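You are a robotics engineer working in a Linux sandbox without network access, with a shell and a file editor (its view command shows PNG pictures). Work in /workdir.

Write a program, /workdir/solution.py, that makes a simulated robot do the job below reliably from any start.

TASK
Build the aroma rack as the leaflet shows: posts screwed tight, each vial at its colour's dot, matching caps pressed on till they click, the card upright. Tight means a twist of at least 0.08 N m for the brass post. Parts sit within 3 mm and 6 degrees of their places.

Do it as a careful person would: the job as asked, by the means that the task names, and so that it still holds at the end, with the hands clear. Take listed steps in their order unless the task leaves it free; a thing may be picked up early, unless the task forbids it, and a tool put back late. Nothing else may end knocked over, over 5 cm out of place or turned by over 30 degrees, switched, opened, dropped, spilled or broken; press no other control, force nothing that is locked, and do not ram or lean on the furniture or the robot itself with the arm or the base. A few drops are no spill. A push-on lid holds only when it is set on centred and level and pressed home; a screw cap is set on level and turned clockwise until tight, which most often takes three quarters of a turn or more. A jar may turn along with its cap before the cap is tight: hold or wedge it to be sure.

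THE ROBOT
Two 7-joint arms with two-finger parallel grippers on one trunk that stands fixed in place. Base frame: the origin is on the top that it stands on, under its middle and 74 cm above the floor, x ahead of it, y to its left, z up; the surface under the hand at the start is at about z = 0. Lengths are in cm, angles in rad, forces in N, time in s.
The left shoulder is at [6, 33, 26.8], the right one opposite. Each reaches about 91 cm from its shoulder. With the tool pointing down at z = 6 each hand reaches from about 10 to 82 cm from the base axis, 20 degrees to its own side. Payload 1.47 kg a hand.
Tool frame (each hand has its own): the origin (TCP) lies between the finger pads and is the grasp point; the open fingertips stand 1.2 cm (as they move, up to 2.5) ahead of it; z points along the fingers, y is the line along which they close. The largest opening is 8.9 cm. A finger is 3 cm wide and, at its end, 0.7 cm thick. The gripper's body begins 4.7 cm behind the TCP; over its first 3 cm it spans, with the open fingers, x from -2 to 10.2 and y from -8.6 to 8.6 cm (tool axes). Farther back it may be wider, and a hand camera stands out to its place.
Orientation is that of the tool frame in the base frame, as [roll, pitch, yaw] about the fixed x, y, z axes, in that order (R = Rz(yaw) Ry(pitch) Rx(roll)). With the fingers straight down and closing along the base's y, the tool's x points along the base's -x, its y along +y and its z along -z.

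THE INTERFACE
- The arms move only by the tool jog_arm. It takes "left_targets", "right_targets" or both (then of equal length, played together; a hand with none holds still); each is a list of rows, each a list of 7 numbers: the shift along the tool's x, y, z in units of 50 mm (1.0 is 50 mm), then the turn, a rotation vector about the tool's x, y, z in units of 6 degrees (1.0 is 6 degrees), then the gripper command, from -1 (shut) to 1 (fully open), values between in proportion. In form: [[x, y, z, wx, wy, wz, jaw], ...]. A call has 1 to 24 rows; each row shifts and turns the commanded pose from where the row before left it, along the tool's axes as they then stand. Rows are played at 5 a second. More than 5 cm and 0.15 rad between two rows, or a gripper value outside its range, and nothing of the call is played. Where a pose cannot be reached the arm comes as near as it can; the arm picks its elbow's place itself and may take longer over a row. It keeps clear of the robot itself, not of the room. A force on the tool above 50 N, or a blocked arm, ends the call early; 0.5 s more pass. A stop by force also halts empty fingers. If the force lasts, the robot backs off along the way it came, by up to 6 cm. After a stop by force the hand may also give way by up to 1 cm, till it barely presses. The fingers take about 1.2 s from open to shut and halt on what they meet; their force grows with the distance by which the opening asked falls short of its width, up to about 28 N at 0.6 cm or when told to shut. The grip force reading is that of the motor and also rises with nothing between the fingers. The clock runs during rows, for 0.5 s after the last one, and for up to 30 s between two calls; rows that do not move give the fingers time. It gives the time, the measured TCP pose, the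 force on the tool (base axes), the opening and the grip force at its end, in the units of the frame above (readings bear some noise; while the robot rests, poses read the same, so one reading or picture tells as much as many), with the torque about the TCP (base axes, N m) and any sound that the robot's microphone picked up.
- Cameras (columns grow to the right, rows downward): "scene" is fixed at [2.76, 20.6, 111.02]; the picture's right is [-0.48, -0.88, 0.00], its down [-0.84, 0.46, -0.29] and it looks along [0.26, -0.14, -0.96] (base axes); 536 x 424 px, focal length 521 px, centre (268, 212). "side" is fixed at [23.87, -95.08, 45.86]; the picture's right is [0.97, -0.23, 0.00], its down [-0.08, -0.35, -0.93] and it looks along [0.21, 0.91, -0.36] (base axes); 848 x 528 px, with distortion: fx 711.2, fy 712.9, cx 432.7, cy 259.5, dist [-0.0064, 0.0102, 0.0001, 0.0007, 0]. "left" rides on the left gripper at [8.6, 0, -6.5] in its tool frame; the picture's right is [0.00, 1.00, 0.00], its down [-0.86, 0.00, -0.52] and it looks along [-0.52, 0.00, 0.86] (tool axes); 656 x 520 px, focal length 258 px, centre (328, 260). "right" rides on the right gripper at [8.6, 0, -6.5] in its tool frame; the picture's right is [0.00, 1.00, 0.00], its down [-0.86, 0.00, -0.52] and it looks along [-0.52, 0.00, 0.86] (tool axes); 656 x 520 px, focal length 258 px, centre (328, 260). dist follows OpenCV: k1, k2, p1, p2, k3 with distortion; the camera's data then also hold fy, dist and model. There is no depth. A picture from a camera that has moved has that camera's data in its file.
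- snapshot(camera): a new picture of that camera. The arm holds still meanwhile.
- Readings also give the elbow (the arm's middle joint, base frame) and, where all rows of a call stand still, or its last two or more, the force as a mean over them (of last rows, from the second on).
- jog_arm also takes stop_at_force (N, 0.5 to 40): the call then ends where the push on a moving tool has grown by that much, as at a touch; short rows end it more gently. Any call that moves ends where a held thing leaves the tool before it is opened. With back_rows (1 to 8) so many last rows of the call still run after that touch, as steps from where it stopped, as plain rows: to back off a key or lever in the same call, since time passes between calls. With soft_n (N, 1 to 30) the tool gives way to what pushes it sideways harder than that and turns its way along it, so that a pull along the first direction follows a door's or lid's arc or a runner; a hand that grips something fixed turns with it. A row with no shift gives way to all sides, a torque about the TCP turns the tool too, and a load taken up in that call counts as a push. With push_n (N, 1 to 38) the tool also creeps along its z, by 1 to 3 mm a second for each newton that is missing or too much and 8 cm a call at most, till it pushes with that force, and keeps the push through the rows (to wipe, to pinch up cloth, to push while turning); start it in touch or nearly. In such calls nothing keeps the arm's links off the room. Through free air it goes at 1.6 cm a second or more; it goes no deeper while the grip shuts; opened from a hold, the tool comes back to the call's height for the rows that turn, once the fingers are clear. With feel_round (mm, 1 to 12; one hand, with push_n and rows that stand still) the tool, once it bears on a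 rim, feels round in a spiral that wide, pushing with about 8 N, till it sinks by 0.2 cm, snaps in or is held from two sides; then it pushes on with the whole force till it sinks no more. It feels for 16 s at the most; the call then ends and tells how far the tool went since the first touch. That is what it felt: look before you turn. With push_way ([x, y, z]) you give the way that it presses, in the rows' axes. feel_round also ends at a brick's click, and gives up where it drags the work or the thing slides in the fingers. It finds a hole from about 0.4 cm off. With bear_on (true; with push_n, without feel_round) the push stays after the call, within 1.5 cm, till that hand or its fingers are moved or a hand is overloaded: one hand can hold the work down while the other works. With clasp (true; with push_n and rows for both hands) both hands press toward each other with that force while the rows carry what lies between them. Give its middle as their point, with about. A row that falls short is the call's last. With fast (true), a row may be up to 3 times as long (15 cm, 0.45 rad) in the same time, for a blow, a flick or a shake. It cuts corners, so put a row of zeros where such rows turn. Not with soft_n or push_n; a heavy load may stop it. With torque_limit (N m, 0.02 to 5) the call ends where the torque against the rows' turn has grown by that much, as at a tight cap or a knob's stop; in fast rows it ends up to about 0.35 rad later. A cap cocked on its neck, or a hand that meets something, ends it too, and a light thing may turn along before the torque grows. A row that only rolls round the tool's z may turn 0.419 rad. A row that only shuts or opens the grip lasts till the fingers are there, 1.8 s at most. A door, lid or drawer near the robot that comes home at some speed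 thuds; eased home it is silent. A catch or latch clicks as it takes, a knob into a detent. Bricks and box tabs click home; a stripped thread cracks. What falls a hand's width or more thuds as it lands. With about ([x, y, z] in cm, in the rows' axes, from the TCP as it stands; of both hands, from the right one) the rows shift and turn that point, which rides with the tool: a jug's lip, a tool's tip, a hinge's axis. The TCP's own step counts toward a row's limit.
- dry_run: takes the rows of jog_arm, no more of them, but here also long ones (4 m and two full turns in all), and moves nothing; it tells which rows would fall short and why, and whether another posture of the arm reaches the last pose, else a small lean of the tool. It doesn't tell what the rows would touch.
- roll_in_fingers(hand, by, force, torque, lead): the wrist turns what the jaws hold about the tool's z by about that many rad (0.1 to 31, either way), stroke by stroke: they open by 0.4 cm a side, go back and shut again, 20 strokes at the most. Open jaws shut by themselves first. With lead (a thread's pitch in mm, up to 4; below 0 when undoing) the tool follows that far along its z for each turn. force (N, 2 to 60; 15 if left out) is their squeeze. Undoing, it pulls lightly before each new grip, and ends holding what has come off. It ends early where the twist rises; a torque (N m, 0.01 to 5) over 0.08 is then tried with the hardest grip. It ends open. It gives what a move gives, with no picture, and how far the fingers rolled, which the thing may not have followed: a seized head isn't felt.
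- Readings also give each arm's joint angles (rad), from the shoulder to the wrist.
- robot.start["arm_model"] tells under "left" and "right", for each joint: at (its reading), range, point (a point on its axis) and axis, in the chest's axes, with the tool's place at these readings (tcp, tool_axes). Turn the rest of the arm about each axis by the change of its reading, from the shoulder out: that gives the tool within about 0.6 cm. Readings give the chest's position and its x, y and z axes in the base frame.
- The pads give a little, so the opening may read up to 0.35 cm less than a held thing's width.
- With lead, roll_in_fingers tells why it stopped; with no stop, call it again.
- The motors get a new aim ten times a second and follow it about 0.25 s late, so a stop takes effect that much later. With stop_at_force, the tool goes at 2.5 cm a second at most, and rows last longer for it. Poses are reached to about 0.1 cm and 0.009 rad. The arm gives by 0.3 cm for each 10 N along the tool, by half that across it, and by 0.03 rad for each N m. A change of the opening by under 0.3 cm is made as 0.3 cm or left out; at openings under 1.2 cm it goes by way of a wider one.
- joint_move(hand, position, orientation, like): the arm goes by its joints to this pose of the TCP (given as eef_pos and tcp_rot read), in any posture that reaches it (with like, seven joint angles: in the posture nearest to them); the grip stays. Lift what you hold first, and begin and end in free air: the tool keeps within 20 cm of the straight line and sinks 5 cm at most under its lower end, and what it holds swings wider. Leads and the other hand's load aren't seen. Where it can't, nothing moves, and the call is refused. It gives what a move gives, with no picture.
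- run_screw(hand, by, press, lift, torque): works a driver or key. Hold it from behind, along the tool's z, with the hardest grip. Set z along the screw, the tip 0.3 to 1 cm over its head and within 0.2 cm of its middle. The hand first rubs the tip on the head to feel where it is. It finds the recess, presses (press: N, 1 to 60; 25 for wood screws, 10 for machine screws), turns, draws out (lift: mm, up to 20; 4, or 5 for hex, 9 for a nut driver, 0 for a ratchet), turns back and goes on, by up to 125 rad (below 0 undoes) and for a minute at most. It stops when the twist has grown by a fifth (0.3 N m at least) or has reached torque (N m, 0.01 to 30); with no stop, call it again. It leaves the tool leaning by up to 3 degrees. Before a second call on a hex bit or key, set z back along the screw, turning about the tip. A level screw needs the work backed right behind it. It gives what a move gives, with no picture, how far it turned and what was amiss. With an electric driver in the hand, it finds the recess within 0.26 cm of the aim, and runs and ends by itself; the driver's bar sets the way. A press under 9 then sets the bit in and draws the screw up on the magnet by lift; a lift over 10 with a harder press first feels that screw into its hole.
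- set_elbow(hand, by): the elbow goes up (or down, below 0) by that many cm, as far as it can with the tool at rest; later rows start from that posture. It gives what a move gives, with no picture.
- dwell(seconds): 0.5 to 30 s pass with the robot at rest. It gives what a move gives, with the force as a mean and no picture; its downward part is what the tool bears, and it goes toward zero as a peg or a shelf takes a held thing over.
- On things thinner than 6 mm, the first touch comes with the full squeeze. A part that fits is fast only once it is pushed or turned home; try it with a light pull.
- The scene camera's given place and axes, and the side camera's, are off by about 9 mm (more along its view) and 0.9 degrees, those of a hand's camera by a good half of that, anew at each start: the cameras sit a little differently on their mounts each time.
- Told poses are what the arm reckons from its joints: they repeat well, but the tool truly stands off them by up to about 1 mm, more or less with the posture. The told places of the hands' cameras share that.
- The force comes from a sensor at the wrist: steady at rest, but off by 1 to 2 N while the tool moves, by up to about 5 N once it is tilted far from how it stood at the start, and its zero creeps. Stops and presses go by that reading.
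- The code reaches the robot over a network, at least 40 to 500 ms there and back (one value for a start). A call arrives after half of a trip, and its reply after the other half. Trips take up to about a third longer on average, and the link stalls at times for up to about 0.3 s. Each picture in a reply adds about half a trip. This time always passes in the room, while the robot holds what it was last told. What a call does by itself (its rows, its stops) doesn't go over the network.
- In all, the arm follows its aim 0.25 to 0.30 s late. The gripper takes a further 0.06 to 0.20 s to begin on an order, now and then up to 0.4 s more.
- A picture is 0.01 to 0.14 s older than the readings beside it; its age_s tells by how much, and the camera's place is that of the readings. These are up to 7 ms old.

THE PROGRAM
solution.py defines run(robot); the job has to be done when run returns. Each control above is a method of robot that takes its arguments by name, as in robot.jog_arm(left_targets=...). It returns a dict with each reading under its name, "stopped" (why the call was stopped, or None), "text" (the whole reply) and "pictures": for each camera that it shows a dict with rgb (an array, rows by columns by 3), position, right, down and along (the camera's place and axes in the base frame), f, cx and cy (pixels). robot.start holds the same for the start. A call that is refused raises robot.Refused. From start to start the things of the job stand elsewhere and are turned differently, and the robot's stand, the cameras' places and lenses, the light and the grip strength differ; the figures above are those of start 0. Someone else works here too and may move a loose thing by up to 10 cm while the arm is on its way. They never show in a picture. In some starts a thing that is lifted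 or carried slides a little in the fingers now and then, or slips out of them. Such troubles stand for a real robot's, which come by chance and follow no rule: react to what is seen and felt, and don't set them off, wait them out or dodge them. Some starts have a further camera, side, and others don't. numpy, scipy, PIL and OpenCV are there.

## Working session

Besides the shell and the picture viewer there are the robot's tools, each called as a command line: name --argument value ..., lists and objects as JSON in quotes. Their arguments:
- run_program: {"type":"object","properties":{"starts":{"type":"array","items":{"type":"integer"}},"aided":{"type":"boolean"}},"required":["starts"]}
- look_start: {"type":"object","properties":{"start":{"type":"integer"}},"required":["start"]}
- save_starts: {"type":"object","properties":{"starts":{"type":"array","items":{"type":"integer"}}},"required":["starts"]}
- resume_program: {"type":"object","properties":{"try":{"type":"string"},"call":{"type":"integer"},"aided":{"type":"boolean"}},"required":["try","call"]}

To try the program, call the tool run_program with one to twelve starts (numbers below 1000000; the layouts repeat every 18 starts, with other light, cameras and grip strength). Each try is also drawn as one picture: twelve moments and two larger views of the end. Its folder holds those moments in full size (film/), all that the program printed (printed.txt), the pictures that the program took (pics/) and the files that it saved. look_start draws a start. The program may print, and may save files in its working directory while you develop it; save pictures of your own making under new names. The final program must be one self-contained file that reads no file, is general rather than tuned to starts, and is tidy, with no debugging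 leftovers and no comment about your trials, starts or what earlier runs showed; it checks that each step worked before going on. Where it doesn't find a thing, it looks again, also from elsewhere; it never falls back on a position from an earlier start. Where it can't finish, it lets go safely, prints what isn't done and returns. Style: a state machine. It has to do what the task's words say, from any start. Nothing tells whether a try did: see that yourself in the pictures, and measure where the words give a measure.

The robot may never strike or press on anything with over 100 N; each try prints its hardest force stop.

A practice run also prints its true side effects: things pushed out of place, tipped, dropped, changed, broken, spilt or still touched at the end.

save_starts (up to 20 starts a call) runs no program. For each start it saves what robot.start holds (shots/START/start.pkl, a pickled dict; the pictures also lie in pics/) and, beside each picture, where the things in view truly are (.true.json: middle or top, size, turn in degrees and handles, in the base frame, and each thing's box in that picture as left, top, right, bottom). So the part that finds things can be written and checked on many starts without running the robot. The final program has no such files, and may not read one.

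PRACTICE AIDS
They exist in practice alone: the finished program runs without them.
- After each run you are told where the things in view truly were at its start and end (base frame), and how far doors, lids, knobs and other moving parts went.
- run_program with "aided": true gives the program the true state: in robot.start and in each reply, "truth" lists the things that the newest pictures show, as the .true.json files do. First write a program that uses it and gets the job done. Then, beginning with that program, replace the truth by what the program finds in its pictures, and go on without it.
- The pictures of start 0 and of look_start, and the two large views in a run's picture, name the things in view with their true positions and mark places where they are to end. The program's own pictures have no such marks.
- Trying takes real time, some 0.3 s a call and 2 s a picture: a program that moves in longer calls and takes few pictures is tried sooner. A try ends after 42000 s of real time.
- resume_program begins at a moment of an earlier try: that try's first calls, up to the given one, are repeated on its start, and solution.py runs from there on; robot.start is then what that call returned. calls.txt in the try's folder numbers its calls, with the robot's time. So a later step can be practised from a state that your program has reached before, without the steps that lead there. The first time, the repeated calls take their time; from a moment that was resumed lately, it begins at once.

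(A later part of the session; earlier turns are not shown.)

```bash
cd /workdir && cat src/b_arm.py; cat src/c_world.py
```

```text
# ---------------------------------------------------------------------------------------------
# The robot's body: kinematics and covering spheres
# ---------------------------------------------------------------------------------------------

OPEN = 8.9
# Spheres of the right arm's links with all joints at zero, from its foot: link, x, y, z, radius.
# The left arm is its mirror image.
LINK_SPHERES = np.array([
    (1, 0, 0.5, 20, 4.9), (1, 0, 1.0, 26.8, 5.4), (2, 0, 5.0, 26.8, 5.2),
    (2, 0, 9.3, 26.3, 5.2), (2, 0, 9.3, 32.5, 4.8), (2, 0, 9.0, 38.5, 5.0), (2, 0, 4.5, 38.5, 4.9),
    (2, 0, 0, 39, 4.9), (2, 0, 0, 45, 4.7), (3, 1.5, -0.5, 50.5, 4.8), (3, 5.25, 0, 56.1, 5.0),
    (4, 5.25, -4.5, 56.1, 4.8), (4, 5.25, -9, 56.1, 4.8), (4, 1.5, -9, 61, 4.5),
    (4, -2.5, -8.5, 66, 4.6), (4, -2.5, -4.5, 66.5, 4.5), (4, -2.5, 0, 67, 4.6),
    (4, -2.5, 0, 72.5, 4.3), (5, -2.5, -0.5, 77.5, 4.4), (5, -2.5, -5, 81.5, 3.6),
    (5, -2.5, -8.5, 85.5, 3.4), (5, -2.5, -8.5, 90.3, 4.2), (6, -2.5, -4, 90.3, 4.2),
    (6, -2.5, 0.5, 90.3, 4.3), (6, -6.5, 0, 89.5, 4.2), (6, -10.1, 0, 88.5, 4.4),
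    (6, -10.1, 0, 94, 4.2), (6, -10.1, 0, 97.5, 4.2)], float)
FOOT_RADIUS, COLUMN_RADIUS = 6.4, 4.9
# The left shoulder turns no farther than this, which keeps that arm away from the door behind the robot.
LEFT_SHOULDER_TURN = 2.3


def reach_of_tips(opening):
    """How far the fingertips stand ahead of the TCP: they swing on 5.5 cm links."""
    return math.sqrt(5.5 ** 2 - (opening / 2 - 0.89) ** 2) - 3.01


def hand_spheres(opening):
    """Spheres (x, y, z, radius) in the tool frame that cover the gripper, the box on its back and the camera."""
    tip, pad = reach_of_tips(opening), opening / 2
    finger = [(x, pad + 0.32, tip - back, 0.33) for x in np.linspace(-1.2, 1.2, 5)
              for back in (0.33, 0.8, 1.3)]
    finger += [(x, pad + y, tip - 0.05, 0.05) for x in (-1.45, 1.45) for y in (0.05, 0.6)]
    finger += [(x, pad + 1.1, tip - 1.65, 0.15) for x in (-1.4, -0.5, 0.5, 1.4)]
    finger += [(x, pad + 0.62, tip - back, 0.65) for x in (-0.95, 0, 0.95) for back in (2.1, 3, 3.9)]
    finger += [(0, pad + 1.3, tip - 5.2, 1.4), (0, pad + 2.9, tip - 6.3, 1.2),
               (0, pad + 3.9, tip - 7.2, 1.1)]
    spheres = finger + [(x, -y, z, r) for x, y, z, r in finger]
    spheres += [(x, y, -6.1, 1.5) for x in (-1.2, 1.2) for y in (-3.7, -1.25, 1.25, 3.7)]
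    spheres += [(0, y, z, 3.7) for y in (-1.7, 1.7) for z in (-9.5, -13)]
    spheres += [(-4.1, y, z, 1.8) for y in (-0.8, 0.8) for z in (-9, -10.8)]
    spheres += [(8.8, y, -6.9, 1.9) for y in (-0.6, 0.6)] + [(6.6, 0, -8.4, 1.0), (4.6, 0, -9.8, 1.0)]
    return np.array(spheres)


class Arm:
    """Kinematics of one arm; every method takes a batch of postures or poses."""

    def __init__(self, model, chest):
        self.zero = np.array(model["at"], float)
        self.low, self.high = np.array(model["range"], float).T
        self.point = np.array(model["point"], float) + chest
        self.axis = unit(model["axis"])
        axes = Rotation.from_matrix(np.array(model["tool_axes"], float).T).as_matrix()
        self.tcp = pose(np.array(model["tcp"], float) + chest, axes)
        self.cross = np.array([np.cross(axis, -np.eye(3)) for axis in self.axis])
        links = self.links(np.zeros((1, 7)))[0]
        self.point = np.array([apply(f, p) for f, p in zip(links, self.point)])
        self.axis = np.array([f[:3, :3] @ a for f, a in zip(links, self.axis)])
        self.cross = np.array([np.cross(axis, -np.eye(3)) for axis in self.axis])
        self.tcp, self.zero = links[7] @ self.tcp, np.zeros(7)
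        self.foot = self.point[0] * (1, 1, 0)
        self.sense = float(np.sign(self.axis[0, 2]))
        self.wrist_sense = float(np.sign(self.axis[6] @ self.tcp[:3, 2]))
        self.link_of = LINK_SPHERES[:, 0].astype(int)
        self.centres = LINK_SPHERES[:, 1:4] * (1, self.sense, 1) + self.foot

    def links(self, postures):
        """How each link has moved from the zero posture, the fixed foot first."""
        angles = (np.asarray(postures, float) - self.zero)[..., None, None]
        turns = np.eye(3) + np.sin(angles) * self.cross + (1 - np.cos(angles)) * (self.cross @ self.cross)
        steps = np.zeros(turns.shape[:2] + (4, 4))
        steps[..., :3, :3], steps[..., 3, 3] = turns, 1
        steps[..., :3, 3] = self.point - (turns @ self.point[:, :, None])[..., 0]
        frames = [np.broadcast_to(np.eye(4), steps[:, 0].shape)]
        for joint in range(7):
            frames.append(frames[-1] @ steps[:, joint])
        return np.stack(frames, 1)

    def tool(self, postures):
        return self.links(postures)[:, 7] @ self.tcp

    def spheres(self, postures):
        """The links' spheres (x, y, z, radius) in the base frame."""
        frames = self.links(postures)[:, self.link_of]
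        centres = (frames[..., :3, :3] @ self.centres[:, :, None])[..., 0] + frames[..., :3, 3]
        radii = np.broadcast_to(LINK_SPHERES[:, 4:], centres.shape[:2] + (1,))
        return np.concatenate([centres, radii], -1)

    def guess(self, targets):
        """Elbow-up postures that point the arm at the targets with the wrist rolled to suit."""
        wrists = targets[:, :3, 3] - 22 * targets[:, :3, 2] - self.foot
        bearing = np.arctan2(wrists[:, 1], wrists[:, 0])
        postures = np.tile([0, -0.2, 0, 2.2, 0, 1.1, 0], (len(targets), 1))
        postures[:, 0] = bearing * self.sense
        upright = self.tool(postures)
        step = np.swapaxes(upright[:, :3, :3], 1, 2) @ targets[:, :3, :3]
        roll = np.arctan2(step[:, 1, 0] - step[:, 0, 1], step[:, 0, 0] + step[:, 1, 1])
        postures[:, 6] = roll * self.wrist_sense
        return np.clip(postures, self.low + 0.1, self.high - 0.1)

    def solve(self, targets, seeds, rounds=30, margin=0.06, settle=0.0):
        """Damped least squares from the seeds; gives the postures and which of them arrived."""
        postures = np.array(np.broadcast_to(seeds, (len(targets), 7)), float)
        low, high = self.low + margin, self.high - margin
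        for count in range(rounds + 1):
            frames = self.links(postures)
            tools = frames[:, 7] @ self.tcp
            spin = Rotation.from_matrix(targets[:, :3, :3] @ np.swapaxes(tools[:, :3, :3], 1, 2))
            error = np.hstack([(targets[:, :3, 3] - tools[:, :3, 3]) / 30, spin.as_rotvec()])
            size = np.linalg.norm(error, axis=1)
            if count == rounds or (size.max() < 2e-4 and not settle):
                return postures, size < 3e-3
            axes = (frames[:, :7, :3, :3] @ self.axis[:, :, None])[..., 0]
            points = (frames[:, :7, :3, :3] @ self.point[:, :, None])[..., 0] + frames[:, :7, :3, 3]
            levers = np.cross(axes, tools[:, None, :3, 3] - points) / 30
            jacobian = np.concatenate([levers, axes], -1)
            push = (jacobian @ error[:, :, None])[..., 0]
            jacobian *= ~(((postures <= low) & (push < 0)) | ((postures >= high) & (push > 0)))[..., None]
            normal = np.swapaxes(jacobian, 1, 2) @ jacobian
            normal += (1e-4 + 0.05 * size ** 2)[:, None, None] * np.eye(6)
            drift = np.zeros_like(postures)
            if count < rounds - 5:
                drift[:, 2] = -settle * postures[:, 2]
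            error -= (drift[:, None] @ jacobian)[:, 0]
            step = drift + (jacobian @ np.linalg.solve(normal, error[:, :, None]))[..., 0]
            step /= np.maximum(1, np.abs(step).max(1, keepdims=True) / 0.5)
            postures = np.clip(postures + step, low, high)


# ---------------------------------------------------------------------------------------------
# The kit, the work board and the room
# ---------------------------------------------------------------------------------------------
# A part's frame has its origin in the middle of its foot and z up; x runs along the base (toward
# the card slot), the rail and the card.

BOARD = np.array([32.0, 80.0, 0.9])
BOARD_TOP = BOARD[2]
BOARD_CUPS = [(-2.5, 25), (-5.5, 32), (4.5, 25), (-12.5, 32), (1.5, 32)]
BOARD_RINGS = [(-10.4, 25), (-10.4, -25)]
BOARD_CARD_STAND = (9.5, -28)
CUP_RADIUS, CUP_HEIGHT, RING_RADIUS, RING_HEIGHT = 1.72, 2.2, 1.33, 1.0
CARD_STAND = np.array([1.5, 6.0, 1.2])

BASE = np.array([38.0, 7.8, 2.2])
RAIL = np.array([28.0, 4.0, 0.9])
CARD = np.array([7.0, 0.3, 9.0])
# The card's coloured dots, which both of its faces bear, and their radius.
CARD_DOTS, CARD_DOT_RADIUS = np.array([(2.13, CARD[1] / 2, 6.6 - 1.1 * row) for row in range(5)]), 0.4
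HOLES = 4.4 * np.arange(-2, 3)
HOLE_RADIUS, PIN_HOLE_RADIUS, PIN_HOLE_X = 1.275, 0.42, 12.6
ROW_X, ROW_Y, DOT_Y, DOT_Z = -4.0, 0.3, -2.81, 2.265
DOT_RADIUS, DOT_RIM_RADIUS, POCKET_DEPTH = 0.65, 0.87, 1.0
STUD_RADIUS, STUD_HEIGHT = 0.3, 1.0
SLOT_X, HOLDER = 14.38, np.array([7.96, 1.18, 1.18])
POST_RADIUS, POST_SHOULDER, PIN_RADIUS, PIN_TOP, POST_LENGTH = 0.79, 4.2, 0.385, 5.2, 5.6
VIAL_RADIUS, BAND, STOPPER_RADIUS, STOPPER, VIAL_LENGTH = 1.21, (6.28, 8.48), 0.96, (8.65, 9.6), 9.7
CAP_RADIUS, CAP_BORE, CAP_RIM, CAP_HEIGHT, CAP_SEAT = 1.33, 1.0, 1.74, 1.85, 8.58
HEIGHTS = {"base": BASE[2], "rail": RAIL[2], "card": CARD[2], "post": POST_LENGTH, "vial": VIAL_LENGTH,
           "cap": CAP_HEIGHT}
COLOURS = ("red", "yellow", "green", "purple", "black")


class Solid:
    """A box, or a cylinder about its z, given by its middle's pose and its half sizes."""

    def __init__(self, frame, half, is_round=False):
        self.frame, self.half, self.is_round = frame, np.array(half, float), is_round
        self.extent = np.abs(frame[:3, :3]) @ self.half
        self.ball = (*frame[:3, 3], length(self.half))

    def moved(self, frame):
        return Solid(frame @ self.frame, self.half, self.is_round)

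    def distance(self, points):
        local = (points - self.frame[:3, 3]) @ self.frame[:3, :3]
        if self.is_round:
            beyond = np.stack([np.hypot(local[..., 0], local[..., 1]), np.abs(local[..., 2])], -1)
            beyond -= self.half[1:]
        else:
            beyond = np.abs(local) - self.half
        return np.linalg.norm(np.maximum(beyond, 0), axis=-1) + np.minimum(beyond.max(-1), 0)

    def hides(self, points, eye, slack=0.04):
        """Which of the points lie behind the solid as seen from the eye."""
        start = (points - self.frame[:3, 3]) @ self.frame[:3, :3]
        way = (eye - self.frame[:3, 3]) @ self.frame[:3, :3] - start + 1e-9
        half = self.half - slack
        a, b = (-half - start) / way, (half - start) / way
        enter, leave = np.minimum(a, b), np.maximum(a, b)
        if self.is_round:
            square = (way[:, :2] ** 2).sum(1)
            nearest = -(start * way)[:, :2].sum(1) / square
            chord = (half[0] ** 2 - (start[:, :2] ** 2).sum(1)) / square + nearest ** 2
            chord = np.sign(chord) * np.sqrt(np.abs(chord))
            enter[:, 0], leave[:, 0] = nearest - chord, nearest + chord
        return np.maximum(enter.max(1), 0) < np.minimum(leave.min(1), 1)


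def near_sight(solids, points, eye):
    """Those of the solids that come near enough to the lines from the points to the eye to hide any."""
    balls, middle = np.array([solid.ball for solid in solids]), points.mean(0)
    offsets, way = balls[:, :3] - middle, eye - middle
    offsets -= np.outer(np.clip(offsets @ way / (way @ way), 0, 1), way)
    spread = np.linalg.norm(points - middle, axis=1).max()
    return itertools.compress(solids, np.linalg.norm(offsets, axis=1) < balls[:, 3] + spread)


def box(size, x=0.0, y=0.0, z=0.0):
    return Solid(pose((x, y, z + size[2] / 2)), np.array(size) / 2)


def cylinder(radius, height, x=0.0, y=0.0, z=0.0):
    return Solid(pose((x, y, z + height / 2)), (radius, radius, height / 2), True)


def clearance(solids, spheres, limit=6.0):
    """The least gap between the solids and each set of spheres, at most the limit."""
    points, radii = spheres[..., :3].reshape(-1, 3), spheres[..., 3].ravel()
    gaps = np.full(len(points), limit)
    pad = radii + limit
    low, high = points.min(0) - pad.max(), points.max(0) + pad.max()
    for solid in solids:
        middle = solid.frame[:3, 3]
        if (middle + solid.extent < low).any() or (middle - solid.extent > high).any():
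            continue
        near = np.flatnonzero(points[:, 2] - pad < middle[2] + solid.extent[2])
        for axis in (1, 0):
            near = near[np.abs(points[near, axis] - middle[axis]) < pad[near] + solid.extent[axis]]
        gaps[near] = np.minimum(gaps[near], solid.distance(points[near]) - radii[near])
    return gaps.reshape(spheres.shape[:-1]).min(-1)


def place_spheres(frames, spheres):
    """The spheres as they stand in each of the frames."""
    centres = np.swapaxes(frames[..., :3, :3] @ spheres[:, :3].T, -1, -2) + frames[..., None, :3, 3]
    return np.concatenate([centres, np.broadcast_to(spheres[:, 3:], centres.shape[:-1] + (1,))], -1)


def sphere_grid(xs, ys, zs, radius):
    return np.array([point + (radius,) for point in itertools.product(xs, ys, zs)], float)


SHAPES = {
    "base": [box(BASE), box(HOLDER, SLOT_X, ROW_Y, BASE[2])] + [
        cylinder(STUD_RADIUS, STUD_HEIGHT, ROW_X + x, ROW_Y, BASE[2]) for x in (-PIN_HOLE_X, PIN_HOLE_X)],
    "rail": [box(RAIL)],
    "card": [box(CARD)],
    "post": [cylinder(POST_RADIUS, POST_SHOULDER), cylinder(PIN_RADIUS, POST_LENGTH)],
    "vial": [cylinder(VIAL_RADIUS, BAND[1]), cylinder(STOPPER_RADIUS, STOPPER[1])],
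    "cap": [cylinder(CAP_RADIUS, CAP_RIM)]}
COVERS = {
    "base": sphere_grid(np.linspace(-18.5, 18.5, 32), (-3.4, 0, 3.4), (0.6, 1.6), 0.6),
    "rail": sphere_grid(np.linspace(-13.6, 13.6, 30), (-1.55, 1.55), (0.45,), 0.45),
    "card": sphere_grid(np.linspace(-3.3, 3.3, 7), (0,), np.linspace(0.2, 8.8, 6), 0.2),
    "post": sphere_grid((0,), (0,), np.linspace(0.8, 4.8, 6), POST_RADIUS),
    "vial": sphere_grid((0,), (0,), np.linspace(1.2, 8.5, 8), VIAL_RADIUS),
    "cap": np.array([tuple(0.45 * level(a))[:2] + (0.92, 0.92) for a in np.arange(6) * 60 * DEG])}
MAST = [cylinder(5.2, 5.5), cylinder(4.2, 10), box((20, 6.4, 3.8), -2.5, 0, 9.4),
        Solid(axis_pose((-8.4, 0, 40), (-13.8, 0, 56)), (2.5, 2.5, 30), True),
        box((24, 22, 40), -12, 0, 68)]


class Part:
    """One part of the kit; pose is None while its place is unknown."""

    def __init__(self, kind, colour=None, number=None):
        self.kind, self.colour, self.pose = kind, colour, None
        self.name = " ".join(str(word) for word in (colour, kind, number) if word)
        self.last = self.seat = None
        self.done = self.doubted = False

    def unseat(self):
        self.seat, self.done, self.doubted = None, False, True

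    def solids(self):
        return [] if self.pose is None else [solid.moved(self.pose) for solid in SHAPES[self.kind]]


class World:
    """What is known about the places of the parts, the board and the room around it."""

    def __init__(self):
        self.board, self.least_y, self.frame, self.feet = None, -13.0, list(MAST), []
        self.base, self.rail, self.card = Part("base"), Part("rail"), Part("card")
        self.posts = [Part("post", number=number) for number in (1, 2)]
        self.vials = [Part("vial", colour) for colour in COLOURS]
        self.caps = [Part("cap", colour) for colour in COLOURS]
        self.parts = [self.base, *self.posts, self.rail, *self.vials, *self.caps, self.card]
        self.dots = None

    def set_base(self, frame):
        """Places the base and every part that is seated on it."""
        self.base.pose = frame
        for part in self.parts:
            if part.seat is not None:
                part.pose = None if frame is None else frame @ part.seat

    def place(self, part, frame):
        if part is self.base:
            self.set_base(frame)
        part.pose, part.doubted = frame, False

    def free_seats(self, part):
        """Where the part may go, as poses on the base."""
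        if part.kind == "post":
            seats = [flat_pose(ROW_X + x, ROW_Y, BASE[2]) for x in (-PIN_HOLE_X, PIN_HOLE_X)]
            return [seat for seat in seats if not any(np.array_equal(post.seat, seat) for post in self.posts)]
        if part.kind == "rail":
            return [flat_pose(ROW_X, ROW_Y, BASE[2] + POST_SHOULDER)]
        if part.kind == "card":
            return [flat_pose(SLOT_X, ROW_Y, BASE[2])]
        height = BASE[2] - POCKET_DEPTH + (CAP_SEAT if part.kind == "cap" else 0)
        return [flat_pose(ROW_X + HOLES[self.dots.index(part.colour)], ROW_Y, height)]

    def seat_under(self, part):
        """The free seat in which the part stands already, if there is one."""
        for seat in self.free_seats(part):
            off = inverse(self.base.pose @ seat) @ part.pose
            higher_end = off[2, 3] + SHAPES[part.kind][0].half[0] * abs(off[2, 0])
            if length(off[:2, 3]) < 0.35 and higher_end < 0.75 and tilt(off) < 7 * DEG:
                return seat
        return None

    def card_slots(self):
        """The card's poses in its stand on the board and in its slot on the base."""
        stand = self.board @ flat_pose(*BOARD_CARD_STAND, BOARD_TOP, -math.pi / 2)
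        return [stand] + ([] if self.base.pose is None else [self.base.pose @ self.free_seats(self.card)[0]])

    def slot_near(self, frame):
        """The slot in which a card at this pose stands, whichever face it shows; None if there is none."""
        for slot in self.card_slots():
            off = inverse(slot) @ frame
            if length(off[:3, 3]) < 1.0 and min(abs(off[0, 0]), off[2, 2]) > math.cos(10 * DEG):
                return slot
        return None

    def on_board(self, points, inset=0.0):
        local = apply(inverse(self.board), points)
        return (np.abs(local[..., :2]) < BOARD[:2] / 2 - inset).all(-1)

    def is_perched(self, part):
        """Whether the part is a post that lies across the board's edge."""
        ends = apply(part.pose, [-0.8 * EZ, (POST_LENGTH + 0.8) * EZ])
        return part.kind == "post" and is_lying(part.pose) and self.on_board(ends).sum() == 1

    def floor(self, points):
        """The height of what bears a thing at these places: the base, the board or the table."""
        heights = np.where(self.on_board(points), BOARD_TOP, 0.0)
        if self.base.pose is None:
            return heights
        on_base = (np.abs(apply(inverse(self.base.pose), points)[..., :2]) < BASE[:2] / 2).all(-1)
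        return np.where(on_base, self.base.pose[2, 3] + BASE[2], heights)

    def ground(self):
        table = [box((400, 400, 20), z=-20)]
        return table + ([box((44, 100, 12), 32, -3)] if self.board is None else [box(BOARD).moved(self.board)])

    def holders(self):
        if self.board is None:
            return []
        solids = [cylinder(CUP_RADIUS, CUP_HEIGHT, x, y, BOARD_TOP) for x, y in BOARD_CUPS]
        solids += [cylinder(RING_RADIUS, RING_HEIGHT, x, y, BOARD_TOP) for x, y in BOARD_RINGS]
        solids.append(box(CARD_STAND, *BOARD_CARD_STAND, BOARD_TOP))
        return [solid.moved(self.board) for solid in solids]

    def around_board(self, solids):
        """The solids placed around the board, or around all its likely places while it is unseen."""
        boards = [flat_pose(29, y, 0) for y in (self.least_y, 9)] if self.board is None else [self.board]
        return [solid.moved(board) for board in boards for solid in solids]

    def walls(self):
        return self.around_board([box((200, 20, 200), 0, 72), box((20, 300, 200), 49)])

    def room(self):
        """The walls, the sill, the leaflet and its prop."""
        slope = turn(EY * math.atan2(14.6, 26.5))
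        leaflet = Solid(pose(np.array([24.7, -38.5, 13.25]) + slope @ (4, 0, 0), slope), (4.2, 22, 15.6))
        return self.walls() + self.around_board([box((12, 150, 6), 39, -49, 30), leaflet, box((16, 44, 12), 32, -38.5)])

    def things(self, without=()):
        return self.feet + self.holders() + [s for part in self.parts if part not in without for s in part.solids()]
```

```bash
cd /workdir && cat src/i_grip.py
```

```text
# ---------------------------------------------------------------------------------------------
# Choosing grips
# ---------------------------------------------------------------------------------------------

WIDTHS = {"base": BASE[1], "rail": RAIL[1], "card": CARD[1], "post": 2 * POST_RADIUS, "vial": 2 * VIAL_RADIUS,
          "cap": 2 * CAP_RADIUS}
PAD_HALF, PAD_LENGTH = 1.5, 3.0

Grip = namedtuple("Grip", "cost tool width opening")
Way = namedtuple("Way", "cost frame tool rise posture")
Carry = namedtuple("Carry", "cost hand grip pick place")


def with_plays(cost, tips, rotation, width):
    """A grip with the fingertips' middle at tips: approached wide open, and barely open for tight places."""
    tool = pose(tips - rotation[:, 2] * reach_of_tips(width), rotation)
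    return [Grip(cost + extra, tool, width, min(OPEN, width + 2 * play)) for play, extra in ((0.8, 0.0), (0.3, 0.9))]


def end_grips(kind, lowest, pitches, short=0.0):
    """Grips from above the upper end of a round part, down to that height and so far short of its axis."""
    grips = []
    for pitch in pitches:
        rotation, lean = tool_down(0, pitch * DEG), abs(math.sin(pitch * DEG))
        tips = EZ * (lowest + PAD_HALF * lean) + EX * np.sign(rotation[0, 2]) * (1.3 * lean - short)
        grips += with_plays(abs(pitch) / 20 + 2 * short, tips, rotation, WIDTHS[kind])
    return grips


def side_grips(kind, heights, pitches, best_pitch):
    """Grips across a round part, centred at the heights, no deeper than they can be while it lies."""
    grips, axis = [], np.outer(np.arange(-4, 4, 0.05), EZ)
    for (rank, height), pitch, less in itertools.product(enumerate(heights), pitches, (0.0, 0.22)):
        for rotation in (tool_down(0, pitch * DEG), tool_down(0, -pitch * DEG)):
            depth = min(1.0, WIDTHS[kind] / 2 - 0.16) - less - PAD_HALF * abs(math.cos(pitch * DEG))
            tips = EX * np.sign(rotation[0, 2]) * depth
            local = (axis - tips) @ rotation
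            held = axis[(np.abs(local[:, 0]) < PAD_HALF) & (local[:, 2] < 0) & (local[:, 2] > -PAD_LENGTH)]
            cost = 0.3 * rank + abs(pitch - best_pitch) / 25 + 5 * less
            grips += with_plays(cost, tips + height * EZ - held.mean(0), rotation, WIDTHS[kind])
    return grips


def tipping_grips(frame):
    """Grips on a cap, upright in the frame, whose fingertips clear the ground both as it stands and as it lies."""
    grips = []
    for rank, pitch in enumerate(symmetric(60, 66, 53, 46)):
        rotation, angle = tool_down(0, pitch * DEG), abs(pitch * DEG)
        beyond = np.sign(rotation[0, 2]) * (CAP_RADIUS - 0.22 - PAD_HALF * math.cos(angle))
        tips = beyond, 0, 0.22 + PAD_HALF * math.sin(angle)
        grips += with_plays(0.5 + 0.15 * rank, apply(frame, tips), frame[:3, :3] @ rotation, WIDTHS["cap"])
    return grips


def lengthwise_grips(kind):
    """Grips on both ends of a round part that lies; they serve where its sides cannot be reached."""
    grips = []
    for (shift, depth, cost), sense in itertools.product(((0, 0.6, 1.5), (1.0, 0.45, 2), (-1.0, 0.45, 2)), (1, -1)):
        rotation = np.column_stack([sense * EY, sense * EZ, EX])
        grips += with_plays(cost, np.array([depth, shift, HEIGHTS[kind] / 2]), rotation, HEIGHTS[kind])
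    return grips if HEIGHTS[kind] < OPEN - 1 else []


def flat_grips(kind, lowest, offsets, pitches, extra=0.0):
    """Grips from above across the width of the base, the rail or the card."""
    grips = []
    for (rank, x), pitch, yaw in itertools.product(enumerate(offsets), pitches, (0, math.pi)):
        tips = np.array([x, 0, lowest + PAD_HALF * abs(math.sin(pitch * DEG))])
        grips += with_plays(extra + abs(pitch) / 20 + 0.3 * rank, tips, tool_down(yaw, pitch * DEG), WIDTHS[kind])
    return grips


def edge_grips(heights, pitches):
    """Grips on the side edges of a card that lies with its y up; those with pitch > 0 serve once it is upright too."""
    grips = []
    for (rank, pitch), (order, height), sense in itertools.product(enumerate(pitches), enumerate(heights), (1, -1)):
        forward = -EY * math.cos(pitch * DEG) - EZ * math.sin(pitch * DEG)
        tips = height * EZ + (PAD_HALF * abs(math.sin(pitch * DEG)) - 0.04) * EY
        rotation = np.column_stack([np.cross(sense * EX, forward), sense * EX, forward])
        grips += with_plays(0.4 * rank + 0.2 * order, tips, rotation, CARD[0])
    return grips


def symmetries(kind, angles=range(0, 360, 15)):
    angles = angles if kind in PAINTED else (0,) if kind == "base" else (0, 180)
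    return np.array([flat_pose(0, 0, 0, angle * DEG) for angle in angles])


def hooks(part):
    """The points in the holes of a rail that lies about flat, middle first, for a fingertip's corner to hook in."""
    if part.kind != "rail" or abs(part.pose[2, 2]) < 0.88:
        return []
    return [apply(part.pose, (x, 0, RAIL[2] / 2)) for x in sorted(HOLES, key=abs)]


def spun_level(frame):
    """The pose of a round part that lies, turned about its axis so that its y is level."""
    across = unit(np.cross(EZ, frame[:3, 2]))
    return pose(frame[:3, 3], np.column_stack([np.cross(across, frame[:3, 2]), across, frame[:3, 2]]))


BASE_OFFSETS = (1, 3, -1, 5, -3, 7, -5)
# Grips with which a part goes into its seat, and for round parts those to stand it up or lay it down.
SEAT_GRIPS = {
    "base": flat_grips("base", 0.4, BASE_OFFSETS, symmetric(0, 15, 30))
    + flat_grips("base", 1.12, BASE_OFFSETS, symmetric(0, 15), 1.5),
    "rail": flat_grips("rail", 0.16, symmetric(0, 2.2, 4.4, 6.6), (0,)),
    "card": flat_grips("card", 5.5, (0,), symmetric(0, 15, 30)),
    "post": end_grips("post", 1.7, (0,)),
    "vial": end_grips("vial", 7.0, symmetric(0, 15, 30)),
    "cap": end_grips("cap", 0.25, (0,))}
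STAND_GRIPS = {
    "post": end_grips("post", 1.7, symmetric(0, 15, 30, 45)) + side_grips("post", (3.2, 2.4), (65, 50, 78), 65),
    "vial": end_grips("vial", 6.0, symmetric(0, 15, 30, 45))
    + side_grips("vial", (6.0, 7.0, 5.0, 7.8), (65, 50, 78), 65),
    "cap": end_grips("cap", 0.25, symmetric(0, 15, 30, 45, 60)) + tipping_grips(np.eye(4))
    + end_grips("cap", 0.2, symmetric(2, 12, 22, 32), 0.9)}
LAY_HEIGHTS = {"post": (2.2, 3.3, 1.0, 4.3, 0.0), "cap": (0.85,),
               "vial": (4.6, 3.6, 5.6, 2.6, 6.6, 1.6, 7.6, 0.8, 8.3, 0.0, 9.0)}
LAY_GRIPS = {kind: side_grips(kind, heights, (90, 75, 105, 60, 120, 45, 135), 90) + lengthwise_grips(kind)
             for kind, heights in LAY_HEIGHTS.items()}
LAY_GRIPS["cap"] += tipping_grips(pose(CAP_HEIGHT * EZ, turn(EY * math.pi)))
LAY_GRIPS["card"] = edge_grips((4.5, 2.5, 6.5, 1.0, 8.0), symmetric(0, 20, 40))
EDGE_GRIPS = edge_grips((6.5, 4.5), (30, 18, 45))
SHUT = Grip(0.0, None, 0.0, 0.0)
DETOUR, STEP_BACK, ROLL_RISE = 2.5, 3.0, 6.0


class GripPlanner:
    """Finds a hand and a grip with which a part can be both taken and set where it has to go."""

    def __init__(self, planner):
        self.planner, self.world = planner, planner.world
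        self.avoid, self.failures, self.moved_from = [], Counter(), defaultdict(list)

    def shun(self, part, carry, way):
        """Makes a way that has failed, and the hand that tried it, dearer for later plans."""
        self.avoid.append(way.tool)
        self.failures[part, carry.hand] += 1

    def rise(self, part, frame):
        """How far over this pose the hand, with the part or without, is clear of the things around."""
        middle = middle_of(part, frame)
        around = {"base": 22, "rail": 17}.get(part.kind, 9)
        tops = [solid.frame[2, 3] + solid.extent[2] for solid in self.world.things([part])
                if solid.distance(np.array([*middle[:2], solid.frame[2, 3]])) < around]
        return max([6.0] + [top + 2.8 - min(frame[2, 3], middle[2]) for top in tops])

    def squeeze(self, part, tools, grip, least=0.14):
        """What it costs that the hand comes near things on its way down to the tools; inf if too near."""
        costs = 5 * np.abs(tools[:, 2, 1])
        costs[(np.abs(tools[:, 2, 1]) > 0.4) | (tools[:, 2, 2] > -0.15)] = np.inf
        for failed in self.avoid:
            costs += 1.5 * (np.abs(tools - failed)[:, :3].max(1) < (0.3, 0.3, 0.3, 0.6)).all(1)
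        for width, heights in ((grip.width, (0,)), (grip.opening, (0,)), (grip.opening, (0, 1, 2.2, 3.5, 5, 7))):
            todo = np.flatnonzero(costs < np.inf)
            if len(todo):
                line = np.stack([shifted(tools[todo], height * EZ) for height in heights], 1)
                ground, others = (gaps.min(1) for gaps in self.planner.hand_gaps(line, width, [part]))
                fits = (ground > least - 0.06) & (others > least)
                costs[todo] += np.where(fits, 2 * np.maximum(0, 0.7 - others) ** 2, np.inf)
        return costs

    def open_ways(self, part, places, grip, facing=None):
        """The ways down to the places, given as (cost, pose), on which the hand has room.

        The card's faces look alike, but it is turned round only where it has to be taken by its edges.
        """
        ways = []
        for cost, frame in places:
            if part.kind in PAINTED and is_lying(frame):
                frames = spun_level(frame) @ symmetries(part.kind, np.add.outer((0, 180), (0, 7, -7, 15, -15)).ravel())
            else:
                frames = frame @ symmetries(part.kind)[:1 if grip.width == CARD[1] else None]
            tools, rise = frames @ grip.tool, self.rise(part, frame)
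            costs = cost + self.squeeze(part, tools, grip)
            if facing is not None:
                costs += 0.1 * np.clip(((tools[:, :3, 3] - facing) * tools[:, :3, 0])[:, :2].sum(1), 0, 12)
            ways += [Way(*way, rise, None) for way in zip(costs, frames, tools) if way[0] < np.inf]
        return sorted(ways, key=lambda way: way.cost)[:60]

    def best_way(self, hand, ways, opening):
        lines = np.array([[shifted(way.tool, share * way.rise * EZ) for share in (1, 0.5, 0)] for way in ways])
        postures, costs = self.planner.postures(hand, lines, opening)
        costs += [way.cost for way in ways]
        best = int(np.argmin(costs))
        return ways[best]._replace(cost=costs[best], posture=postures[best])

    def carry(self, part, goals, grips, facing=None):
        """The cheapest carry of the part to one of the goals, given as (cost, pose); None if there is none."""
        best = None
        for grip in sorted(grips, key=lambda grip: grip.cost):
            if best is not None and best.cost < grip.cost + 0.6:
                break
            picks = self.open_ways(part, [(0.0, part.pose)], grip)
            places = self.open_ways(part, goals, grip, facing) if picks else []
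            for hand in HANDS if places else ():
                pick = self.best_way(hand, picks, grip.opening)
                if pick.cost < np.inf:
                    place = self.best_way(hand, places, grip.opening)
                    cost = grip.cost + pick.cost + place.cost + 0.5 * self.failures[part, hand]
                    if cost < (np.inf if best is None else best.cost):
                        best = Carry(cost, hand, grip, pick, place)
        return best

    def room_for(self, part, frames, margin):
        """The gap, up to the margin, that the part would have to other things at each of the poses."""
        return clearance(self.world.things([part]) + self.world.frame + self.world.room(),
                         place_spheres(frames, COVERS[part.kind]), margin)

    def stands(self, part, near, count=3):
        """Free places on the board, as (cost, pose), to stand a round part on; close to the point is cheap."""
        world = self.world
        frames = world.board @ np.array([flat_pose(x, y, BOARD_TOP)
                                         for x in range(-12, 13, 2) for y in range(-34, 35, 2)])
        points = frames[:, :3, 3]
        costs = 0.01 * np.linalg.norm(points - near, axis=1) + 0.4 * (6 - self.room_for(part, frames, 6.0))
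        costs += 0.03 * np.abs(points[:, 0] - 35) + 0.02 * np.maximum(0, np.abs(points[:, 1]) - 20)
        chosen = []
        for index in np.argsort(costs):
            if len(chosen) < count and all(length(points[index] - points[other]) > 7 for other in chosen):
                chosen.append(index)
        return [(costs[index] - costs.min(), frames[index]) for index in chosen]

    def couches(self, part, near):
        """Free places, as (cost, pose), to lay a round part or the card down on; none is like one that it has had.

        A round part is best laid across the board, so that it cannot roll off one of the long edges.
        """
        middle, earlier = pose(-HEIGHTS[part.kind] / 2 * EZ), self.moved_from[part]

        def is_new(frame):
            return all(length(middle_of(part, frame) - middle_of(part, old)) > 5 or frame[:3, 2] @ old[:3, 2] < 0.6
                       for old in earlier + [part.pose])

        places = [(cost + len(earlier) + 0.8 * abs(math.sin(yaw)) * (part.kind in PAINTED),
                   lying_pose(frame[:3, 3] + WIDTHS[part.kind] / 2 * EZ, yaw) @ middle)
                  for cost, frame in self.stands(part, near, 2 + len(earlier)) for yaw in np.arange(0, 360, 45) * DEG]
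        return [(cost, frame) for cost, frame in places
                if is_new(frame) and self.room_for(part, frame[None], 1.0)[0] > 0.3]

    def bed_costs(self, frames):
        """How ill each pose suits the base: it has to lie wholly on the board, clear of things and in easy reach."""
        corners = place_spheres(frames, sphere_grid((-19, 19), (-3.9, 3.9), (0,), 0))[..., :3]
        gaps, rows = self.room_for(self.world.base, frames, 4.0), frames @ (ROW_X, 0, 0, 1)
        swept = place_spheres(frames, sphere_grid((ROW_X - PIN_HOLE_X, ROW_X + PIN_HOLE_X), (ROW_Y,), (9.5,), 5.5))
        gaps = np.minimum(gaps, 4 * clearance(self.world.things([self.world.base]) + self.world.frame, swept, 1.0))
        costs = 0.5 * (4 - gaps) + 0.12 * np.abs(rows[:, 0] - 30) + 0.03 * np.abs(rows[:, 1]) + np.abs(frames[:, 0, 0])
        return np.where(self.world.on_board(corners, 0.3).all(1) & (gaps > 0.8), costs, np.inf)

    def beds(self, count=6):
        """The best places for the base, as (cost, pose)."""
        world = self.world
        yaw = math.copysign(math.pi / 2, heading((inverse(world.board) @ world.base.pose)[:3, 0]))
        frames = world.board @ np.array([flat_pose(x, y, BOARD_TOP, yaw + skew * DEG) for x in range(-11, 11)
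                                         for y in range(-12, 13, 2) for skew in symmetric(0, 10, 20)])
        costs = self.bed_costs(frames)
        return [(costs[index], frames[index]) for index in np.argsort(costs)[:count] if costs[index] < np.inf]

    def base_carry(self):
        """A carry that puts the base flat on the board in easy reach; None if it lies well enough."""
        base, beds = self.world.base, self.beds()
        here = self.bed_costs(base.pose[None])[0] if tilt(base.pose) < 0.7 * DEG else np.inf
        if not beds or here < beds[0][0] + 1.0:
            return None
        carry = self.carry(base, beds, SEAT_GRIPS["base"])
        if carry is None and here == np.inf:
            raise Hopeless("the base cannot be gripped")
        return carry

    def next_carry(self, part, seats):
        """The next carry on the part's way to a seat: that seat, or None for a place in between, and the carry."""
        base, kind, options = self.world.base.pose, part.kind, []
        grips = SEAT_GRIPS[kind] if part.pose[2, 2] > 0.7 else []
        stopovers = [(self.stands, STAND_GRIPS), (self.couches, LAY_GRIPS)] if kind in PAINTED else []
        if kind == "card" and tilt(part.pose) > 10 * DEG:
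            grips, stopovers = grips + EDGE_GRIPS, [(self.couches, LAY_GRIPS)]
        for seat in seats:
            carry = self.carry(part, [(0.0, base @ seat)], grips, apply(base, (ROW_X, 0, 0)))
            options += [(carry.cost, seat, carry)] if carry else []
        detour, near = DETOUR if options else 0.0, (part.pose[:3, 3] + apply(base, seats[0][:3, 3])) / 2
        for goals, grips in stopovers:
            if all(option[0] > detour + 0.5 for option in options):
                carry = self.carry(part, goals(part, near), grips[kind])
                options += [(carry.cost + detour, None, carry)] if carry else []
            detour += DETOUR
        return min(options, key=lambda option: option[0], default=(0, None, None))[1:]

    def shifts(self, part):
        """Level shifts, as (cost, shift), that would slide a hemmed-in part into the open; the best come first."""
        world, frame = self.world, part.pose
        along = frame[:3, 2] if is_lying(frame) else frame[:3, 0]
        if part.kind not in PAINTED or not is_lying(frame):
            ways = [(0.4 * (angle % 90 > 0), level(heading(along) + angle * DEG)) for angle in range(0, 360, 30)]
        else:
            ways = [(0.8 * (skew != 0), level(heading(along) + (back + skew) * DEG))
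                    for back in (0, 180) for skew in symmetric(0, 20)]
        options = []
        for (cost, way), far in itertools.product(ways, (4, 7, 11, 16)):
            path = np.array([shifted(frame, step * way) for step in range(far + 1)])
            over_ground = clearance(world.ground(), place_spheres(path, COVERS[part.kind]))
            gaps = np.minimum(self.room_for(part, path, 5.0), 5 + 20 * over_ground)
            end = middle_of(part, path[-1])[:2]
            graze = max(0.0, min(gaps[0], 0) - gaps.min() - 0.25)
            if graze < 0.6 and ((TABLE_LOW + 10 < end) & (end < TABLE_HIGH - 10)).all():
                cost += 10 * graze + 0.12 * far + 3 * (part is world.rail and not self.frees_rail(path[-1]))
                options.append((cost - self.room_for(part, path[-1:], 4.0)[0], far * way))
        return sorted(options, key=lambda option: option[0])

    def frees_rail(self, frame):
        """Whether the fingers would get around the rail if it lay flat at this place."""
        flat = flat_pose(*frame[:2, 3], float(self.world.floor(frame[:3, 3])), heading(frame[:3, 0]))
        return any(self.open_ways(self.world.rail, [(0.0, flat)], grip) for grip in SEAT_GRIPS["rail"])

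    def behind(self, part, way):
        """Where the fingertips start to push the part that way; None if they would pass over it."""
        body, middle = place_spheres(part.pose, COVERS[part.kind]), middle_of(part)
        ahead = body[:, :3] @ way - body[:, 3]
        *rear, radius = body[ahead < ahead.min() + 0.2].mean(0)
        tips = rear - (radius + 2.3) * way
        if part.kind == "card":
            tips = middle + (tips - middle) @ way * way
        floor = self.world.floor(tips + np.outer((-1.5, 0, 1.5), way)).max()
        tips[2] = max(rear[2] - 0.35, floor + 0.28)
        return tips if floor < rear[2] + 0.2 else None

    def strokes(self, part):
        """The ways to slide the part into the open, best first, as (cost, hooked in, fingertips' start, shift)."""
        options = []
        for cost, shift in self.shifts(part):
            options += [(cost + 0.3 * rank, True, tips, shift) for rank, tips in enumerate(hooks(part))]
            tips = self.behind(part, unit(shift))
            options += [] if tips is None else [(cost + 1.5, False, tips, shift)]
        return sorted(options, key=lambda option: option[0])

    def slide(self, part):
        """A stroke of the shut fingertips that slides the part into the open, as a carry; None if there is none."""
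        leans = [lean for lean in itertools.product(symmetric(0, 15, 30), repeat=2) if math.hypot(*lean) < 35]
        turns = np.array([pose(rotation=tool_down(yaw * DEG, pitch * DEG, roll * DEG))
                          for yaw in range(0, 360, 30) for pitch, roll in leans])
        turns = turns @ pose(-reach_of_tips(0.0) * EZ)
        corners = np.array([tool @ pose(np.sign(tool[2, 0]) * PAD_HALF * EX)
                            for tool in turns if abs(tool[2, 0]) > 0.4])
        fingers = place_spheres(turns, hand_spheres(0.0))
        turns[:, 2, 3] -= (fingers[..., 2] - fingers[..., 3]).min(1)
        rise, best = self.rise(part, part.pose), None
        for cost, hooked, tips, shift in self.strokes(part):
            if best is not None and best.cost < cost + 1:
                break
            starts = flat_pose(*tips, heading(shift)) @ (corners if hooked else turns)
            stroke = shift + (0.5 if hooked else 1.5) * unit(shift)
            costs = cost + 4 * (1 + starts[:, 2, 2]) + (1 + 2 * hooked) * np.abs(starts[:, :3, 0] @ unit(shift))
            for failed in self.avoid:
                costs += 1.5 * (np.linalg.norm(starts[:, :3, 3] - failed[:3, 3], axis=1) < 1.5)
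            steps = [(height * EZ, [part] if hooked else []) for height in (0, 1.5, 3, 5, 7)]
            steps += [(share * stroke + height * EZ, [part]) for share in np.linspace(1, 0.1, 10) for height in (0, 4)]
            for step, without in steps:
                todo = np.flatnonzero(costs < np.inf)
                if len(todo):
                    gaps = np.min(self.planner.hand_gaps(shifted(starts[todo], step), 0.0, without), 0)
                    costs[todo[gaps < 0.15]] = np.inf
            todo = np.argsort(costs)[:min(60, np.isfinite(costs).sum())]
            lines = np.stack([shifted(starts[todo], step)
                              for step in (rise * EZ, 0, stroke / 2, stroke, stroke + rise * EZ)], 1)
            for hand in HANDS if len(todo) else ():
                postures, strain = self.planner.postures(hand, lines, 0.0)
                strain += costs[todo] + 0.5 * self.failures[part, hand]
                index = np.argmin(strain)
                if strain[index] < (np.inf if best is None else best.cost):
                    ways = [Way(0.0, shifted(part.pose, moved), lines[index, row], rise, postures[index])
                            for moved, row in ((0, 1), (shift, 3))]
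                    best = Carry(strain[index], hand, SHUT, *ways)
        return best

    def roll(self, part):
        """A stroke of the shut fingertips over a round part by a wall that rolls it out; None if there is none.

        The hand reaches no farther than is known to be free, so its margins are checked a step back from the wall.
        """
        if part.kind not in PAINTED or not is_lying(part.pose):
            return None
        radius, middle = WIDTHS[part.kind] / 2, apply(part.pose, SHAPES[part.kind][0].frame[:3, 3])
        across = unit(np.cross(EZ, part.pose[:3, 2]))
        gaps = clearance(self.world.walls(), np.array([[(*middle + step * across, 0)] for step in (-1, 1)]), 12)
        if abs(gaps[1] - gaps[0]) < 1.0:
            return None
        way, free, carries = across * np.sign(gaps[1] - gaps[0]), max(radius, gaps.mean() - 1.3), []
        for lean, swing, sense in itertools.product(np.radians((23, 27)), np.radians(symmetric(0, 11, 22)), (1, -1)):
            slope = way * math.cos(lean) - EZ * math.sin(lean)
            normal = np.cross(slope, np.cross(EZ, way))
            reach = min(2.7, (free + radius * math.sin(lean) - 0.2) / math.cos(lean))
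            tips = middle + (radius + 0.6 * abs(swing)) * normal + (PAD_HALF - reach) * slope
            rotation = turn(swing * slope) @ np.column_stack([sense * slope, np.cross(sense * slope, normal), -normal])
            start = pose(tips - reach_of_tips(0.0) * rotation[:, 2], rotation)
            end, spheres = shifted(start, 0.85 * reach * (way + slope)), place_spheres(start, hand_spheres(0.0))
            line = shifted([shifted(start, ROLL_RISE * EZ), start, end], STEP_BACK * way)
            if (((middle - spheres[:, :3]) @ way + spheres[:, 3]).max() > free
                    or np.min(self.planner.hand_gaps(line, 0.0, [part])) < 0.05):
                continue
            for hand in HANDS:
                (posture,), (cost,) = self.planner.postures(hand, line[None], 0.0)
                ways = [Way(0.0, shifted(part.pose, moved * way), tool, ROLL_RISE, posture)
                        for moved, tool in ((0, start), (reach, end))]
                carries.append(Carry(cost + 2 * abs(swing) + 0.5 * self.failures[part, hand], hand, SHUT, *ways))
        return min((carry for carry in carries if carry.cost < np.inf), key=lambda carry: carry.cost, default=None)
```

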